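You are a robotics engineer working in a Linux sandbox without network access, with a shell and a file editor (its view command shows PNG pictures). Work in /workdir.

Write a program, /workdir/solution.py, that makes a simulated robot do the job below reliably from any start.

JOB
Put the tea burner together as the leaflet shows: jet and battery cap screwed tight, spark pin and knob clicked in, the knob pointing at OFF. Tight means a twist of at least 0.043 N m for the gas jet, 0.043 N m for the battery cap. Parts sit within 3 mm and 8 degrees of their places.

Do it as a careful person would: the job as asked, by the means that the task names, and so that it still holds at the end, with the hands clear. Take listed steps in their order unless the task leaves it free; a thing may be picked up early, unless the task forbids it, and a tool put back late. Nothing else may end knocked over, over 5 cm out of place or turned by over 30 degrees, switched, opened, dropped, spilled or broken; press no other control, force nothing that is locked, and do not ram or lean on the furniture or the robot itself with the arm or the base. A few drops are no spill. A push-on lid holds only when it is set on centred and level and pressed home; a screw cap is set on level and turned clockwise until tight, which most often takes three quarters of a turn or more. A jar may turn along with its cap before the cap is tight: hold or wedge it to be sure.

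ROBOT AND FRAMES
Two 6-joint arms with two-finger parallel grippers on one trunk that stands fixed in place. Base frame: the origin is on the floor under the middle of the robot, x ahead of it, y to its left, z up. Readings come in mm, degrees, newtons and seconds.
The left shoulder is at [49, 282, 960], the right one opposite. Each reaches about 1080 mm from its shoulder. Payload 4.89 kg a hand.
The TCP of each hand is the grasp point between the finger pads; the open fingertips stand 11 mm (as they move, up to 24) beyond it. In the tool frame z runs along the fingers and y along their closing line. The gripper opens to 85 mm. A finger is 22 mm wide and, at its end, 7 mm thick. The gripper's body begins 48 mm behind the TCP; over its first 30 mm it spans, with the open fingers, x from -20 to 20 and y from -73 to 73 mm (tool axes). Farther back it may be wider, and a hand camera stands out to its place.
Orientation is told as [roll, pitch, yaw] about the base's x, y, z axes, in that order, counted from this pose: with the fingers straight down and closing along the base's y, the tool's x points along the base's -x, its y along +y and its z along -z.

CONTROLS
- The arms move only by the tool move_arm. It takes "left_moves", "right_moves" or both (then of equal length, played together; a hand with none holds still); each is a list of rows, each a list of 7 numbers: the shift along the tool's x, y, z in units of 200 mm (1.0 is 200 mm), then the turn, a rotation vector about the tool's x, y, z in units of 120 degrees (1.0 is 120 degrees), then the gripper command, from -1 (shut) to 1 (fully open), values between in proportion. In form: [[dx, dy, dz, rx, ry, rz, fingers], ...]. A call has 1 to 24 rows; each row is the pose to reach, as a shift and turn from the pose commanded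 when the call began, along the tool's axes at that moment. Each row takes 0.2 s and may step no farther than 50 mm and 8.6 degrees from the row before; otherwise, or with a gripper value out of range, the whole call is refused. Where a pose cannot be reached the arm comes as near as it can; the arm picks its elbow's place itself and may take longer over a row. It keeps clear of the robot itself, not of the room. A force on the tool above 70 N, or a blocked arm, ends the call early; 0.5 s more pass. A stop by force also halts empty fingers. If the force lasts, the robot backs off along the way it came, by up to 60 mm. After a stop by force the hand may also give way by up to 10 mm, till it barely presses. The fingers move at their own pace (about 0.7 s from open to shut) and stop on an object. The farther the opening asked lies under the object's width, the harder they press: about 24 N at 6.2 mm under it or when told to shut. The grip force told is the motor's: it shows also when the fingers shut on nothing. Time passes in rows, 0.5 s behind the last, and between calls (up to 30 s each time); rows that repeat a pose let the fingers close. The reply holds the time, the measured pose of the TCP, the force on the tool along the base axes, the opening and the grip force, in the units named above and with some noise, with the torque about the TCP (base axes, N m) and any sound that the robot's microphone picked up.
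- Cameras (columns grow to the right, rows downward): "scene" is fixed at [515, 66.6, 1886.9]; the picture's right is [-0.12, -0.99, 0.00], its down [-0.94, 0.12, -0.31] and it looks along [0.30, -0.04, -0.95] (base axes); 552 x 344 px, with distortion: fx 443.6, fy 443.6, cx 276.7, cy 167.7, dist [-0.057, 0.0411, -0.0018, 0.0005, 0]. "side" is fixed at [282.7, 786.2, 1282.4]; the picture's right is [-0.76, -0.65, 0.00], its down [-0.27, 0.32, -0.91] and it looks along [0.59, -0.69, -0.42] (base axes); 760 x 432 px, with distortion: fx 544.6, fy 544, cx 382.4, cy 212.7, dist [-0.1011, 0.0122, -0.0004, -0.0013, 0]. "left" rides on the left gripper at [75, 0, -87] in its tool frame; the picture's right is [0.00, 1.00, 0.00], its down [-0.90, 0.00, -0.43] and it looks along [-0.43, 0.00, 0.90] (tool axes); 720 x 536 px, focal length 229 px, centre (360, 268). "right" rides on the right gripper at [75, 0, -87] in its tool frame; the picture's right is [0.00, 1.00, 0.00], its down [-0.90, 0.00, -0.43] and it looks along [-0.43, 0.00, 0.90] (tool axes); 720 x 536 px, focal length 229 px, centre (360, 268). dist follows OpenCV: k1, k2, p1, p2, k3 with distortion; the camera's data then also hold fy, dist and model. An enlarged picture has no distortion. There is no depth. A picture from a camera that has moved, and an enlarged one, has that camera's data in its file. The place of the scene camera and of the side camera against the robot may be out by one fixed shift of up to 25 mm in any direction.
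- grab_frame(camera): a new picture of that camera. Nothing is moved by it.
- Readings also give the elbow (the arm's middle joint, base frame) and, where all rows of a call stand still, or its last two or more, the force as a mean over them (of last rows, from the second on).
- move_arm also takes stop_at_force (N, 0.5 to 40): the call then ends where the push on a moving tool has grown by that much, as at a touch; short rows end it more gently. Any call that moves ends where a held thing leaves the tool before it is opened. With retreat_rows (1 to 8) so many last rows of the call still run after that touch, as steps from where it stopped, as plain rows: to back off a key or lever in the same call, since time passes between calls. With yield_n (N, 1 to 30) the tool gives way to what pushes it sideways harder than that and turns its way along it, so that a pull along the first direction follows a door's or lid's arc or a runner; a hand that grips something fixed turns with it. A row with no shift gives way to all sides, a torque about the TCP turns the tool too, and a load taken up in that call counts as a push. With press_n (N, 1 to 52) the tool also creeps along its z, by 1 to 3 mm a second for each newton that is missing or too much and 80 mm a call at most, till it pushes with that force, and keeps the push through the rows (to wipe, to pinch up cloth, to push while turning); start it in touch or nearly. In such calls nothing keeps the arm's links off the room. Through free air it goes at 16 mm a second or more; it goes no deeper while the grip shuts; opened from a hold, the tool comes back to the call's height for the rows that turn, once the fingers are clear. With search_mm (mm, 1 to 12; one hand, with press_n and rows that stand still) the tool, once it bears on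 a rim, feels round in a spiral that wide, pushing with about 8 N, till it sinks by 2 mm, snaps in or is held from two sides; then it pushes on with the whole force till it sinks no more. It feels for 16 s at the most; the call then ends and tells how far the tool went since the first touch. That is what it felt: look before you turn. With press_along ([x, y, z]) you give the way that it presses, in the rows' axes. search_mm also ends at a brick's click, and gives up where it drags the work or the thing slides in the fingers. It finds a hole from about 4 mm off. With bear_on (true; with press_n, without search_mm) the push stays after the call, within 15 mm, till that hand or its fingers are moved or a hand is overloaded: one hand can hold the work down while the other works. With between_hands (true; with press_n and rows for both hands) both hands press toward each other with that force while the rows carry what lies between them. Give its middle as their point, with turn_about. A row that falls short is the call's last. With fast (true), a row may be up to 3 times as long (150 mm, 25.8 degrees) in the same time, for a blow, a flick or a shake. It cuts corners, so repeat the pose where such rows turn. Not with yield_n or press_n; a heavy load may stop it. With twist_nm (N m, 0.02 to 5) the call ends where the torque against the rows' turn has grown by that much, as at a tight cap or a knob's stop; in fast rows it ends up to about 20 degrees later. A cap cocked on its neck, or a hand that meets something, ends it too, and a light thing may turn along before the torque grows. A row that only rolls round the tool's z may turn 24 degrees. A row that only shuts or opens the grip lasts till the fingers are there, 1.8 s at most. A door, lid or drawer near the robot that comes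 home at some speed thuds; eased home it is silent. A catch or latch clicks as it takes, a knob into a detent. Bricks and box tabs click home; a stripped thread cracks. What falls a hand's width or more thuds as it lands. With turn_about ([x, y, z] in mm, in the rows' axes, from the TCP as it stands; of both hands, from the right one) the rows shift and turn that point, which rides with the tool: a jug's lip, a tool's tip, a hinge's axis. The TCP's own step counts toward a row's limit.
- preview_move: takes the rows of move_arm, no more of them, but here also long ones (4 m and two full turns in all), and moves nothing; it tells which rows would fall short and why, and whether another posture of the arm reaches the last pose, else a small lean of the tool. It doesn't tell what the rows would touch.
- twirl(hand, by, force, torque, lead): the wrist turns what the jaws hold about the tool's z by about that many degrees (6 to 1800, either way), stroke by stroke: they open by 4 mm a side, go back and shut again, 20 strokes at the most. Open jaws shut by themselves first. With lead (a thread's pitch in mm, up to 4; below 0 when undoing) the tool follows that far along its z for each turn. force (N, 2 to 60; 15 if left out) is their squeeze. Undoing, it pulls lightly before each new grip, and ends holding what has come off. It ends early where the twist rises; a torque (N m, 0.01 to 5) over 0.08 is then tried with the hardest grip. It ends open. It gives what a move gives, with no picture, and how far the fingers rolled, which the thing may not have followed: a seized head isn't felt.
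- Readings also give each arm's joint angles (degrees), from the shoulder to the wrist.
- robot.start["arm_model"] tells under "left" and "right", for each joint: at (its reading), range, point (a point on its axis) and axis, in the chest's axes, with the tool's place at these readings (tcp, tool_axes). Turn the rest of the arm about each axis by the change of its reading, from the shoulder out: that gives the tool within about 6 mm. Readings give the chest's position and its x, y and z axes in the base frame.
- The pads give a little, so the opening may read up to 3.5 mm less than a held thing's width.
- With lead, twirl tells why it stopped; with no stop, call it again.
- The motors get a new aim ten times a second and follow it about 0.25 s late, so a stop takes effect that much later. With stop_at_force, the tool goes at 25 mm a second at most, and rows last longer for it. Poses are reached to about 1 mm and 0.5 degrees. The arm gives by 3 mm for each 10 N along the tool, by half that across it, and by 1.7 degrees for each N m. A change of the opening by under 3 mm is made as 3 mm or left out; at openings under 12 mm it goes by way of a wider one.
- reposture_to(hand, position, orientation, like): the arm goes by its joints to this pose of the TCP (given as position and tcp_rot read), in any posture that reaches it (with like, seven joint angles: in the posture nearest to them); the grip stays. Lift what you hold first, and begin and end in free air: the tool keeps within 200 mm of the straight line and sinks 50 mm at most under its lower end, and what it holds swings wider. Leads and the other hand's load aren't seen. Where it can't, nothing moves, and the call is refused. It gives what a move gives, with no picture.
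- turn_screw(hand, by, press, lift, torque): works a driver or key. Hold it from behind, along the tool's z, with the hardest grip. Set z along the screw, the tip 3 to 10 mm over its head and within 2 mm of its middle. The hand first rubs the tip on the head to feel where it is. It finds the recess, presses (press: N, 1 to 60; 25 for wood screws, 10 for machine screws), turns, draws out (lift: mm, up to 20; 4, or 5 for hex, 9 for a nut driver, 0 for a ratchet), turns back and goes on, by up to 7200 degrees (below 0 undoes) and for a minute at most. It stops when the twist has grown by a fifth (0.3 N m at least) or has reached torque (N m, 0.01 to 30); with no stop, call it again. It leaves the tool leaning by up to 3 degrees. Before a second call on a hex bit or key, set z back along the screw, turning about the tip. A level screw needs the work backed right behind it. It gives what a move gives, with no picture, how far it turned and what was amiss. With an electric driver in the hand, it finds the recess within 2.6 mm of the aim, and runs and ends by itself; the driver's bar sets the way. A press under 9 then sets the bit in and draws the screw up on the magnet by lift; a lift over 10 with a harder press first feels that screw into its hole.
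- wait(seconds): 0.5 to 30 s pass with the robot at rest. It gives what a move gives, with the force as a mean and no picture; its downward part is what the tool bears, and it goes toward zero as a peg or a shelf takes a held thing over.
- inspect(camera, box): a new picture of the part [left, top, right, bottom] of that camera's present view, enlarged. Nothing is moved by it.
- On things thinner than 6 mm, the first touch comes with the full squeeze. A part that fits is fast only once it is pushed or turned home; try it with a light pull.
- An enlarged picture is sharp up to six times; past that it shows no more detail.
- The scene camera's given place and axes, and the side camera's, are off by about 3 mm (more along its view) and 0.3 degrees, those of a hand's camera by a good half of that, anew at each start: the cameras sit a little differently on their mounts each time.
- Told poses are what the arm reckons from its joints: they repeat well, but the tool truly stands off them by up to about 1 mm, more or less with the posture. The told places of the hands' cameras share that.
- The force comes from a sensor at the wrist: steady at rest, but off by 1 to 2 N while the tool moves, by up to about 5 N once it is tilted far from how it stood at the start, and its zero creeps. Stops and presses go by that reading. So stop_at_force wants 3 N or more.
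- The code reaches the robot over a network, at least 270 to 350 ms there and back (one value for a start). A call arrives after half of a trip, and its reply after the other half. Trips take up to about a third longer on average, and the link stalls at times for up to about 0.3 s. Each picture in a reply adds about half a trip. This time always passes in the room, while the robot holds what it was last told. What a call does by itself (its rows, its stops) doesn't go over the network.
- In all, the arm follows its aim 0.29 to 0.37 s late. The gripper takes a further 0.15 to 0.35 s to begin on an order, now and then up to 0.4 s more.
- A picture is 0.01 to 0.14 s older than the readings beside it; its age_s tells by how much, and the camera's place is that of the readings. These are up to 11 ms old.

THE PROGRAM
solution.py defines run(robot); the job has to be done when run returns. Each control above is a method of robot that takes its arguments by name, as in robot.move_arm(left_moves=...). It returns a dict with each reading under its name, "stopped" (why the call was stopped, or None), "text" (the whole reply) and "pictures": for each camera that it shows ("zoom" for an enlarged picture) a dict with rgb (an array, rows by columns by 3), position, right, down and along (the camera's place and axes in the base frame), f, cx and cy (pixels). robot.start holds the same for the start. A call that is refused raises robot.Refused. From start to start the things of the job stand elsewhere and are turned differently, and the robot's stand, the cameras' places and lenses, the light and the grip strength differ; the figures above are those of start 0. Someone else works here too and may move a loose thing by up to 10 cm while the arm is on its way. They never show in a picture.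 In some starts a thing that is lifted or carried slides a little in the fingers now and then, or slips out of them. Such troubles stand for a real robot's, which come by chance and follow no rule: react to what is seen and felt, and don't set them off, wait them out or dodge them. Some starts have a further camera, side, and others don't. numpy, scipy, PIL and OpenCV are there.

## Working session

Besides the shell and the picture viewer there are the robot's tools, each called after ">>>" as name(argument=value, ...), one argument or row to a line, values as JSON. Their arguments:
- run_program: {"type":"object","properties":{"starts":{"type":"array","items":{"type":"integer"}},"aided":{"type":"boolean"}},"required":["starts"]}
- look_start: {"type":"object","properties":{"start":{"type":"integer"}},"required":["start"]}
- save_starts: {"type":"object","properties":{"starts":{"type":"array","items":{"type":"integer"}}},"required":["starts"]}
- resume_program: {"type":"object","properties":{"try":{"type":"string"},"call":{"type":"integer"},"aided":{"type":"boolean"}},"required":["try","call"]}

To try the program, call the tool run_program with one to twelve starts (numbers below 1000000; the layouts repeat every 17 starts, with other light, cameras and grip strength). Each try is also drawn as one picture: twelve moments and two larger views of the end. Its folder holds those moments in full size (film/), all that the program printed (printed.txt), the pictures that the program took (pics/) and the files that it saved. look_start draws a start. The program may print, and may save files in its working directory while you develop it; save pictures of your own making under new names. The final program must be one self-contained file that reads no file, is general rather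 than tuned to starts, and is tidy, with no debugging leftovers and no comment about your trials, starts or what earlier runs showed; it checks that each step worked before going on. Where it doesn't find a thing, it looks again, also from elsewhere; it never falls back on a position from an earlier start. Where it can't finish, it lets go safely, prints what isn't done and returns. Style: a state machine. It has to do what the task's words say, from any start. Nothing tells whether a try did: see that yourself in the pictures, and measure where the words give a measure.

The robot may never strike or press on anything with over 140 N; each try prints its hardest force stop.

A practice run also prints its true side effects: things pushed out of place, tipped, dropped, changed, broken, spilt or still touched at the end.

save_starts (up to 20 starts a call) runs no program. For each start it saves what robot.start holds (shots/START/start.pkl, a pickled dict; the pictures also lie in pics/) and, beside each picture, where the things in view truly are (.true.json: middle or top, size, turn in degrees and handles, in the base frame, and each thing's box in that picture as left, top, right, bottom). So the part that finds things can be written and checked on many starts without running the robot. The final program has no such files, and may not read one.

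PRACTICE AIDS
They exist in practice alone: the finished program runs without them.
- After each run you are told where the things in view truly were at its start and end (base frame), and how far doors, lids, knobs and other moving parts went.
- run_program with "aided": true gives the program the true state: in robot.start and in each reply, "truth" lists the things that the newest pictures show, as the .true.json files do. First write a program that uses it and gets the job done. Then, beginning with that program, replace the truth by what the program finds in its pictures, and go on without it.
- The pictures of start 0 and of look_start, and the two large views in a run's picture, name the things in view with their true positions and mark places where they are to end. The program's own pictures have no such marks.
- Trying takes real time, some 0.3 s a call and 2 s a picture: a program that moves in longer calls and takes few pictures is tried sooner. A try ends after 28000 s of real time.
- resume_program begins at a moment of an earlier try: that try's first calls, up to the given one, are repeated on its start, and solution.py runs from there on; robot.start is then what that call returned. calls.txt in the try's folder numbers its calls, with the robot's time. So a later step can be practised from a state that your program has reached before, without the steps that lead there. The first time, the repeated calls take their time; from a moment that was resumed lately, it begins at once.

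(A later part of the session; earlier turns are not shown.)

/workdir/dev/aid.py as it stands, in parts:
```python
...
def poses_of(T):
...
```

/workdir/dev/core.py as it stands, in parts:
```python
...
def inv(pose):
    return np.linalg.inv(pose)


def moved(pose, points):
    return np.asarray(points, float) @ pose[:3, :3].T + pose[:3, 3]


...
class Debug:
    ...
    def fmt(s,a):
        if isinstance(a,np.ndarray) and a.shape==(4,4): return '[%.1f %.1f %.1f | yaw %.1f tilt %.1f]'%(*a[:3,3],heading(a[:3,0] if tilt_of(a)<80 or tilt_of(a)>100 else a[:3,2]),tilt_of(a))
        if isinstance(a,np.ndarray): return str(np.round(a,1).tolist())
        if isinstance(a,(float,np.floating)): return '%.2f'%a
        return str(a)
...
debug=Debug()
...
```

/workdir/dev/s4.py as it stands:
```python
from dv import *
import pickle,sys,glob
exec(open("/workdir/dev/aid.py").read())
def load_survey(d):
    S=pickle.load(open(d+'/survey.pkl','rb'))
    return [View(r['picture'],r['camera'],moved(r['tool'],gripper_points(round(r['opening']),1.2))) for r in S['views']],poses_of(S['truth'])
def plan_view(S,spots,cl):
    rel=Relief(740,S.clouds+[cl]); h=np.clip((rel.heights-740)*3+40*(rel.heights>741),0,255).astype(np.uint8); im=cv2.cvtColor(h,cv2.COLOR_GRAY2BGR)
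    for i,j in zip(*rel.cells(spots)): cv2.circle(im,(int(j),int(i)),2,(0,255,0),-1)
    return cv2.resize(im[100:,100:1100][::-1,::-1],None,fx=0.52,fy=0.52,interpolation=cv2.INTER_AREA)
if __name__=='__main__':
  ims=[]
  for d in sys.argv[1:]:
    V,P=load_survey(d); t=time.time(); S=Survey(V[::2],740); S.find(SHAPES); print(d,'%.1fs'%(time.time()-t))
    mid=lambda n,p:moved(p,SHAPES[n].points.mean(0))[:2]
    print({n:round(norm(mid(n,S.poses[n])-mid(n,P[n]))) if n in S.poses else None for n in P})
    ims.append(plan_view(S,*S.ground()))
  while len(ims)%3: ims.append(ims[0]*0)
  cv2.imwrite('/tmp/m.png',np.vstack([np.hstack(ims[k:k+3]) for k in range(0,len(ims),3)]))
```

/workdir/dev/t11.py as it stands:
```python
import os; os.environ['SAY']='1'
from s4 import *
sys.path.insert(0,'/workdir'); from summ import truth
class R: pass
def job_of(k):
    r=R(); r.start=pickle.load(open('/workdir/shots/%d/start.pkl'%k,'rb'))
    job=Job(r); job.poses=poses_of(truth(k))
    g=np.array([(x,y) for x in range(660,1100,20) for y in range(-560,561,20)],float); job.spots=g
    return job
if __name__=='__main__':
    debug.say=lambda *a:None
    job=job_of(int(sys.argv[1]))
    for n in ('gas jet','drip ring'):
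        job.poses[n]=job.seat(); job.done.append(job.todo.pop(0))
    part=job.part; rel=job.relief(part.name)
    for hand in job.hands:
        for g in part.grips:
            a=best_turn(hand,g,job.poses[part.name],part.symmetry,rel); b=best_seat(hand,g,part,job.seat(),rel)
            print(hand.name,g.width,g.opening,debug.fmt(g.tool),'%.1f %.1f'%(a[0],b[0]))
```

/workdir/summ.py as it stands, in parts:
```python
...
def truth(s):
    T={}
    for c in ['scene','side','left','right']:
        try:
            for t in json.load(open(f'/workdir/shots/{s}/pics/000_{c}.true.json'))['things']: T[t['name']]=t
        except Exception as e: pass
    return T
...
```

```bash
cd /workdir/dev && for s in 12 16; do python lg.py 013_start$s 84 | grep -v "NEIGHBOUR\|HELD\|SEEN" | sed 's/spare.*place/../' | cut -c1-190; done
```

```text
85 LOWERED True height -0.29 off [0.2 0.1]
88 CHECK burner cup [880.3 -69.7 811.5 y 11.1 t 0.2] 0.59 moved [0.5 0.4 -1.0] turn [0.2 -0.0 -0.0]
88 PLAN flame ring right final w 58 74 pick [789.5 -260.1 767.5 y -180.0 t 174.0] .. [878.1 -70.5 867.5 y -168.9 t 174.0] spare 49 roll 3
94 MATE burner cup [879.9 -69.7 812.2 y 11.1 t 0.0] 0.58 moved [0.1 0.4 -0.3] turn [0.0 0.0 0.0]
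96 LOWERED True height -0.19 off [0.1 -0.0]
99 CHECK flame ring [879.9 -69.8 838.7 y 11.1 t 0.3] 0.78 moved [0.1 -0.1 -0.8] turn [0.1 0.3 0.0]
99 PLAN burner cap right final w 54 70 pick [696.7 -298.6 768.1 y -180.0 t 174.0] .. [879.2 -69.8 878.1 y -168.9 t 174.0] spare 46 roll 3
105 MATE flame ring [880.4 -69.8 839.4 y 11.1 t 0.0] 0.84 moved [0.5 -0.1 -0.1] turn [0.0 0.0 0.0]
107 LOWERED True height -0.16 off [0.3 0.1]
110 CHECK burner cap [881.2 -69.5 848.3 y 11.1 t 0.3] 0.77 moved [0.8 0.3 -1.1] turn [0.2 -0.1 0.0]
110 PLAN pan support left final w 45.50 61.50 pick [983.5 407.9 817.4 y 170.7 t 168.0] .. [837.2 -27.4 887.9 y -138.9 t 168.0] spare 29 roll -64
117 MATE body [879.4 -70.1 740.2 y -4.1 t 0.0] 0.68 moved [-0.4 0.0 0.7] turn [0.0 0.0 -0.2]
119 LOWERED True height 0.43 off [1.1 -0.2]
122 CHECK pan support [880.0 -69.7 811.2 y -3.9 t 0.3] 0.66 moved [0.6 0.4 1.3] turn [0.3 0.0 0.2]
122 PLAN trivet left final w 4.60 20.60 pick [749.0 345.9 775.8 y -162.1 t 168.0] .. [846.1 -67.7 903.3 y 175.9 t 168.0] spare 28 roll -20
128 MATE pan support [880.8 -70.1 810.6 y -3.8 t 0.0] 0.64 moved [1.4 0.0 0.6] turn [0.0 0.0 0.3]
130 LOWERED True height 0.05 off [-0.5 0.2]
133 CHECK trivet [880.8 -69.7 868.2 y 175.7 t 1.2] 0.68 moved [-0.1 0.4 1.3] turn [-0.1 -1.2 -0.2]
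133 PLAN knob collar right final w 48 64 pick [697.6 -429.6 762.7 y 165.0 t 180.0] .. [742.5 -120.5 832.7 y -169.1 t 180.0] spare 173 roll 2
139 SETBACK knob collar it slipped out of the fingers -> let_go
145 SURVEY body [880.0 -70.0] gas jet [880.0 -70.0] drip ring [880.0 -70.0] spark pin [916.0 -73.0] burner cup [880.0 -70.0] flame ring [880.0 -70.0] burner cap [880.0 -70.0] pan support [88
145 PLAN knob collar right final w 48 64 pick [700.5 -402.2 762.7 y 165.0 t 180.0] .. [743.0 -120.9 832.7 y -169.0 t 180.0] spare 173 roll 2
152 MATE body [879.0 -70.1 739.7 y -3.9 t 0.0] 0.81 moved [-0.9 0.3 0.2] turn [0.0 0.0 0.2]
154 LOWERED True height 0.06 off [0.4 0.1]
157 CHECK knob collar [743.2 -121.0 808.1 y 11.1 t 0.2] 0.84 moved [1.0 -0.0 -1.3] turn [0.2 -0.1 -0.0]
157 PLAN gas knob left final w 38 54 pick [965.5 148.1 765.9 y -178.0 t 168.0] .. [742.3 -119.1 844.4 y 86.1 t 168.0] spare 76 roll 67
164 MATE body [879.6 -70.2 739.5 y -3.9 t 0.0] 0.86 moved [0.6 -0.1 0.0] turn [0.0 0.0 -0.0]
166 LOWERED True height 9.17 off [0.3 -0.8]
167 > l 3 {press_n: 8 search_mm: 4 } [742.6 -120.9 845.7] [0.1 -11.7 -91.1] F [1.9 0.6 1.0] T [-0.14 0.07 -0.04] w 38.00 34.10 went: [-0.3 -0.9 0.1] | stopped in row 3 : it sank and bears ag
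167 SEARCHED height 1.05 off [0.0 -1.3]
168 > l 3 {press_n: 30 search_mm: 2 } [743.1 -121.1 844.6] [-0.2 -11.6 -91.1] F [-4.2 1.2 1.2] T [-0.03 -0.02 -0.01] w 38.00 33.70 went: [0.5 0.0 -1.2] | heard: snap | stopped in row 3 : it 
168 PRESSED height -0.06 time: 414.9
170 PULLED 0.10 -0.70 -0.16
174 CHECK gas knob [743.5 -122.0 817.5 y -1.3 t 1.1] 0.85 moved [0.7 -0.9 -0.5] turn [1.0 -0.4 2.7]
174 PLAN battery left final w 14.20 30.20 pick [675.7 -23.8 803.2 y 150.0 t 180.0] .. [751.3 3.7 849.2 y 161.1 t 180.0] spare 109 roll -2
180 MATE body [879.9 -69.9 739.7 y -3.9 t 0.0] 0.76 moved [0.3 0.4 0.2] turn [0.0 0.0 -0.0]
182 LOWERED True height -2.25 off [0.4 -0.4]
185 CHECK battery [749.6 4.8 783.5 y -18.9 t 1.6] 0.94 moved [-2.0 0.7 -2.0] turn [0.3 1.5 0.0]
185 PLAN battery cap left final w 30 46 pick [905.5 116.9 773.4 y 165.0 t 180.0] .. [751.6 4.0 847.4 y -48.9 t 180.0] spare 109 roll -152
191 MATE body [878.4 -72.1 740.3 y -4.8 t 0.0] 0.90 moved [-1.5 -2.2 0.8] turn [0.0 0.0 -0.8]
193 LOWERED True height 4.25 off [-0.2 -0.2]
193 SWEEP -310 10
195 STROKE False angle -309.71 turned 309.71 height 2.05
201 STROKE False angle -310.01 turned 625.01 height -1.55
206 STROKE True angle -88.21 turned 718.21 height 0.15
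207 STROKE True angle -92.81 turned 722.81 height 0.05
210 CHECK battery cap [752.3 4.1 813.6 y 37.4 t 1.5] 0.81 moved [1.0 0.4 0.1] turn [0.9 -1.2 0.0]
88 MATE body [897.0 -44.1 739.8 y 3.5 t 0.0] 0.83 moved [0.3 -0.1 0.1] turn [0.0 0.0 0.1]
90 LOWERED True height 0.21 off [0.8 -0.5]
93 CHECK burner cup [897.6 -44.5 812.6 y 18.5 t 0.0] 0.70 moved [0.6 -0.4 -0.2] turn [0.0 0.0 0.0]
93 PLAN flame ring right final w 58 74 pick [903.4 -236.2 768.6 y -135.0 t 168.0] .. [894.2 -45.1 868.6 y -161.5 t 168.0] spare 50 roll -2
99 MATE burner cup [897.6 -44.5 812.7 y 18.5 t 0.0] 0.65 moved [0.6 -0.4 -0.1] turn [0.0 0.0 0.0]
101 LOWERED True height -0.12 off [-0.2 0.4]
104 CHECK flame ring [896.8 -44.5 840.0 y 18.5 t 0.3] 0.79 moved [-0.8 0.1 0.2] turn [-0.1 0.3 0.0]
104 PLAN burner cap right final w 54 70 pick [814.1 -261.2 769.2 y -180.0 t 168.0] .. [899.5 -43.9 879.2 y -161.5 t 168.0] spare 43 roll -2
110 MATE flame ring [897.3 -44.3 839.9 y 18.5 t 0.0] 0.86 moved [-0.3 0.3 0.1] turn [0.0 0.0 0.0]
112 LOWERED True height -0.26 off [0.4 0.1]
115 CHECK burner cap [897.6 -44.5 849.4 y 18.5 t 0.2] 0.77 moved [0.3 -0.2 -0.4] turn [0.2 -0.1 0.0]
115 PLAN pan support left final w 45.50 61.50 pick [1021.8 290.5 818.2 y 148.3 t 162.0] .. [854.7 -87.0 888.7 y 138.5 t 162.0] spare 43 roll 17
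122 MATE body [896.4 -43.9 739.7 y 3.5 t 0.0] 0.70 moved [-0.7 0.3 -0.0] turn [0.0 0.0 0.1]
124 LOWERED True height 0.35 off [0.6 -0.3]
127 CHECK pan support [896.7 -43.9 810.4 y 93.5 t 0.3] 0.61 moved [0.3 -0.1 0.1] turn [-0.1 0.3 -0.1]
127 PLAN trivet left final w 4.60 20.60 pick [791.7 381.5 776.6 y -140.7 t 162.0] .. [862.0 -46.0 904.1 y -176.5 t 162.0] spare 43 roll -26
133 MATE pan support [895.9 -44.4 810.8 y 93.3 t 0.0] 0.66 moved [-0.5 -0.6 0.5] turn [0.0 0.0 -0.3]
135 LOWERED True height -0.02 off [0.4 -0.1]
138 CHECK trivet [895.7 -44.5 867.2 y -176.8 t 0.3] 0.67 moved [-0.2 -0.1 -0.1] turn [0.0 0.3 -0.3]
138 PLAN knob collar right final w 48 64 pick [820.4 -538.1 763.0 y 165.0 t 180.0] .. [767.3 -112.0 833.0 y -161.5 t 180.0] spare 147 roll -5
145 MATE body [895.9 -44.3 740.3 y 3.8 t 0.0] 0.82 moved [-0.5 -0.4 0.5] turn [0.0 0.0 0.3]
147 LOWERED True height -0.00 off [0.3 0.0]
150 CHECK knob collar [767.7 -112.7 809.0 y 18.8 t 0.1] 0.87 moved [0.5 0.3 -0.8] turn [-0.1 0.0 -0.0]
150 PLAN gas knob left final w 11.50 27.50 pick [964.7 187.8 779.2 y -139.1 t 168.0] .. [762.8 -113.3 857.7 y -176.2 t 168.0] spare 71 roll -33
157 MATE body [896.6 -44.0 739.7 y 3.7 t 0.0] 0.88 moved [0.7 0.3 -0.1] turn [0.0 0.0 -0.2]
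159 LOWERED True height 1.05 off [0.5 0.3]
160 > l 3 {press_n: 30 search_mm: 2 } [762.7 -112.1 858.5] [-1.5 -13.4 4.2] F [2.6 -3.1 1.2] T [0.24 0.24 -0.05] w 12.10 25.10 went: [-0.7 0.2 -1.3] | heard: snap | stopped in row 3 : it san
160 PRESSED height -0.35 time: 376.7
162 PULLED 0.50 -2.00 -0.34
166 CHECK gas knob [767.6 -112.1 817.5 y 3.7 t 1.0] 0.90 moved [-0.1 0.2 -0.7] turn [0.1 1.0 0.0]
170 SURVEY body [895.0 -45.0] gas jet [895.0 -45.0] drip ring [895.0 -45.0] spark pin [931.0 -43.0] burner cup [895.0 -45.0] flame ring [895.0 -45.0] burner cap [895.0 -45.0] pan support [89
170 SETBACK battery it was not found -> survey
174 SURVEY body [896.0 -45.0] gas jet [896.0 -45.0] drip ring [896.0 -45.0] spark pin [932.0 -42.0] burner cup [897.0 -45.0] flame ring [896.0 -45.0] burner cap [896.0 -45.0] pan support [89
174 PLAN battery left final w 14.20 30.20 pick [684.5 245.1 803.5 y 180.0 t 180.0] .. [759.6 12.4 849.5 y 153.4 t 180.0] spare 106 roll 5
181 MATE body [895.7 -44.3 739.9 y 3.4 t 0.0] 0.71 moved [-0.5 0.3 0.1] turn [0.0 0.0 0.0]
183 LOWERED False height -4.05 off [0.8 0.3]
183 SETBACK battery it did not go down to its seat -> carry
185 MATE body [895.6 -44.1 739.9 y 3.5 t 0.0] 0.65 moved [-0.1 0.2 0.1] turn [0.0 0.0 0.1]
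187 LOWERED True height -4.09 off [0.0 0.3]
190 CHECK battery [756.9 14.8 783.4 y -26.5 t 3.0] 0.93 moved [-2.0 2.2 -2.4] turn [2.1 2.1 0.0]
190 PLAN battery cap left final w 30 46 pick [924.5 124.1 774.7 y 120.0 t 174.0] .. [760.4 11.3 848.7 y -41.5 t 174.0] spare 78 roll -159
197 MATE body [895.5 -45.5 740.0 y 3.0 t 0.0] 0.88 moved [-0.1 -1.4 0.2] turn [0.0 0.0 -0.5]
199 LOWERED True height 3.59 off [-0.1 0.3]
199 SWEEP -315 10
201 STROKE False angle -314.99 turned 314.99 height 1.89
207 STROKE False angle -314.81 turned 629.81 height -1.81
212 STROKE True angle -92.70 turned 722.70 height -0.92
213 STROKE True angle -97.20 turned 727.20 height -0.92
216 CHECK battery cap [760.4 13.1 812.6 y 40.8 t 0.7] 0.85 moved [1.1 0.6 -1.2] turn [0.6 -0.5 0.0]
```

```bash
cd /workdir/dev && cat > t14.py <<'EOF'
from t11 import *
for k in list(range(35))+[45,47]:
    T=truth(k); P=poses_of(T)
    if 'spark pin' not in T or 'block' not in P: print(k,'-'); continue
    t=T['spark pin']; b=P['block']; c=moved(inv(b),t['centre'])
    print(k,k%17,'blk',debug.fmt(b),'pin in block',c.round(0),'yaw',t['yaw'],'tilt',t['tilt'],'size',t.get('size'),'| battery',moved(inv(b),T['battery']['centre']).round(0) if 'battery' in T else None, T.get('battery',{}).get('tilt'))
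EOF
python t14.py | sort -k2,2n | cut -c1-170
```

```text
0 0 blk [743.0 254.0 740.0 | yaw -11.0 tilt 0.0] pin in block [ 17. -32.   5.] yaw 161.0 tilt 90 size [10.0, 10.0, 39.0] | battery [ -17. -140.   25.] 0
17 0 blk [743.0 254.0 740.0 | yaw -11.0 tilt 0.0] pin in block [ 17. -32.   5.] yaw 161.0 tilt 90 size [10.0, 10.0, 39.0] | battery [ -17. -140.   25.] 0
34 0 blk [743.0 254.0 740.0 | yaw -11.0 tilt 0.0] pin in block [ 17. -32.   5.] yaw 161.0 tilt 90 size [10.0, 10.0, 39.0] | battery [ -17. -140.   25.] 0
1 1 blk [725.0 30.0 740.0 | yaw 0.0 tilt 0.0] pin in block [ 18. -38.   5.] yaw 166.0 tilt 90 size [10.0, 10.0, 39.0] | battery [-103.   85.   25.] 0
18 1 blk [725.0 30.0 740.0 | yaw 0.0 tilt 0.0] pin in block [ 18. -38.   5.] yaw 166.0 tilt 90 size [10.0, 10.0, 39.0] | battery [-103.   85.   25.] 0
19 2 blk [725.0 230.0 740.0 | yaw 0.0 tilt 0.0] pin in block [-58. -70.   5.] yaw 138.0 tilt 90 size [10.0, 10.0, 39.0] | battery [ -58. -150.   25.] 0
2 2 blk [725.0 230.0 740.0 | yaw 0.0 tilt 0.0] pin in block [-58. -70.   5.] yaw 138.0 tilt 90 size [10.0, 10.0, 39.0] | battery [ -58. -150.   25.] 0
20 3 blk [737.0 253.0 740.0 | yaw 16.0 tilt 0.0] pin in block [ 6. 35.  5.] yaw 174.0 tilt 90 size [10.0, 10.0, 39.0] | battery [-48. -70.  25.] 0
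3 3 blk [737.0 253.0 740.0 | yaw 16.0 tilt 0.0] pin in block [ 6. 35.  5.] yaw 174.0 tilt 90 size [10.0, 10.0, 39.0] | battery [-48. -70.  25.] 0
21 4 blk [767.0 167.0 740.0 | yaw -9.0 tilt 0.0] pin in block [ 22. -33.   5.] yaw -113.0 tilt 90 size [10.0, 10.0, 39.0] | battery [ -9. -92.  25.] 0
4 4 blk [767.0 167.0 740.0 | yaw -9.0 tilt 0.0] pin in block [ 22. -33.   5.] yaw -113.0 tilt 90 size [10.0, 10.0, 39.0] | battery [ -9. -92.  25.] 0
22 5 blk [751.0 95.0 740.0 | yaw 19.0 tilt 0.0] pin in block [ 18. -37.   5.] yaw -101.0 tilt 90 size [10.0, 10.0, 39.0] | battery [-88. -78.  25.] 0
5 5 blk [751.0 95.0 740.0 | yaw 19.0 tilt 0.0] pin in block [ 18. -37.   5.] yaw -101.0 tilt 90 size [10.0, 10.0, 39.0] | battery [-88. -78.  25.] 0
23 6 blk [737.0 113.0 740.0 | yaw -29.0 tilt 0.0] pin in block [65.  6.  5.] yaw -156.0 tilt 90 size [10.0, 10.0, 39.0] | battery [ -31. -102.   25.] 0
6 6 blk [737.0 113.0 740.0 | yaw -29.0 tilt 0.0] pin in block [65.  6.  5.] yaw -156.0 tilt 90 size [10.0, 10.0, 39.0] | battery [ -31. -102.   25.] 0
24 7 blk [789.0 199.0 740.0 | yaw 4.0 tilt 0.0] pin in block [61.  5.  5.] yaw -107.0 tilt 90 size [10.0, 10.0, 39.0] | battery [-106. -163.   25.] 0
7 7 blk [789.0 199.0 740.0 | yaw 4.0 tilt 0.0] pin in block [61.  5.  5.] yaw -107.0 tilt 90 size [10.0, 10.0, 39.0] | battery [-106. -163.   25.] 0
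25 8 blk [720.0 140.0 740.0 | yaw -4.0 tilt 0.0] pin in block [ 69. -12.   5.] yaw 142.0 tilt 90 size [10.0, 10.0, 39.0] | battery [ -46. -166.   25.] 0
8 8 blk [720.0 140.0 740.0 | yaw -4.0 tilt 0.0] pin in block [ 69. -12.   5.] yaw 142.0 tilt 90 size [10.0, 10.0, 39.0] | battery [ -46. -166.   25.] 0
26 9 blk [685.0 193.0 740.0 | yaw 7.0 tilt 0.0] pin in block [ 59. -24.   5.] yaw -108.0 tilt 90 size [10.0, 10.0, 39.0] | battery [-46. -71.  25.] 0
9 9 blk [685.0 193.0 740.0 | yaw 7.0 tilt 0.0] pin in block [ 59. -24.   5.] yaw -108.0 tilt 90 size [10.0, 10.0, 39.0] | battery [-46. -71.  25.] 0
10 10 blk [702.0 91.0 740.0 | yaw -6.0 tilt 0.0] pin in block [-12.  42.   5.] yaw 23.0 tilt 90 size [10.0, 10.0, 39.0] | battery [-52. -84.  25.] 0
27 10 blk [702.0 91.0 740.0 | yaw -6.0 tilt 0.0] pin in block [-12.  42.   5.] yaw 23.0 tilt 90 size [10.0, 10.0, 39.0] | battery [-52. -84.  25.] 0
11 11 blk [705.0 78.0 740.0 | yaw -3.0 tilt 0.0] pin in block [30. 35.  5.] yaw 75.0 tilt 90 size [10.0, 10.0, 39.0] | battery [ 5. 32. 25.] 0
28 11 blk [705.0 78.0 740.0 | yaw -3.0 tilt 0.0] pin in block [30. 35.  5.] yaw 75.0 tilt 90 size [10.0, 10.0, 39.0] | battery [ 5. 32. 25.] 0
45 11 blk [705.0 78.0 740.0 | yaw -3.0 tilt 0.0] pin in block [30. 35.  5.] yaw 75.0 tilt 90 size [10.0, 10.0, 39.0] | battery [ 5. 32. 25.] 0
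12 12 blk [725.0 130.0 740.0 | yaw 0.0 tilt 0.0] pin in block [43. 59.  5.] yaw 81.0 tilt 90 size [10.0, 10.0, 39.0] | battery [ -49. -157.   25.] 0
29 12 blk [725.0 130.0 740.0 | yaw 0.0 tilt 0.0] pin in block [43. 59.  5.] yaw 81.0 tilt 90 size [10.0, 10.0, 39.0] | battery [ -49. -157.   25.] 0
13 13 blk [740.0 193.0 740.0 | yaw 4.0 tilt 0.0] pin in block [25.  0. 34.] yaw -86.0 tilt 0 size [10.0, 10.0, 39.0] | battery [-92. -82.  25.] 0
30 13 blk [740.0 193.0 740.0 | yaw 4.0 tilt 0.0] pin in block [25.  0. 34.] yaw -86.0 tilt 0 size [10.0, 10.0, 39.0] | battery [-92. -82.  25.] 0
47 13 blk [740.0 193.0 740.0 | yaw 4.0 tilt 0.0] pin in block [25.  0. 34.] yaw -86.0 tilt 0 size [10.0, 10.0, 39.0] | battery [-92. -82.  25.] 0
14 14 blk [799.0 79.0 740.0 | yaw -16.0 tilt 0.0] pin in block [57. -7.  5.] yaw 158.0 tilt 90 size [10.0, 10.0, 39.0] | battery [ -85. -132.   25.] 0
31 14 blk [799.0 79.0 740.0 | yaw -16.0 tilt 0.0] pin in block [57. -7.  5.] yaw 158.0 tilt 90 size [10.0, 10.0, 39.0] | battery [ -85. -132.   25.] 0
15 15 blk [725.0 80.0 740.0 | yaw 0.0 tilt 0.0] pin in block [103.  10.   5.] yaw 123.0 tilt 90 size [10.0, 10.0, 39.0] | battery [-33.  66.  25.] 0
32 15 blk [725.0 80.0 740.0 | yaw 0.0 tilt 0.0] pin in block [103.  10.   5.] yaw 123.0 tilt 90 size [10.0, 10.0, 39.0] | battery [-33.  66.  25.] 0
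16 16 blk [775.0 130.0 740.0 | yaw 0.0 tilt 0.0] pin in block [13. 54.  5.] yaw 109.0 tilt 90 size [10.0, 10.0, 39.0] | battery [-90. 114.  25.] 0
33 16 blk [775.0 130.0 740.0 | yaw 0.0 tilt 0.0] pin in block [13. 54.  5.] yaw 109.0 tilt 90 size [10.0, 10.0, 39.0] | battery [-90. 114.  25.] 0
```

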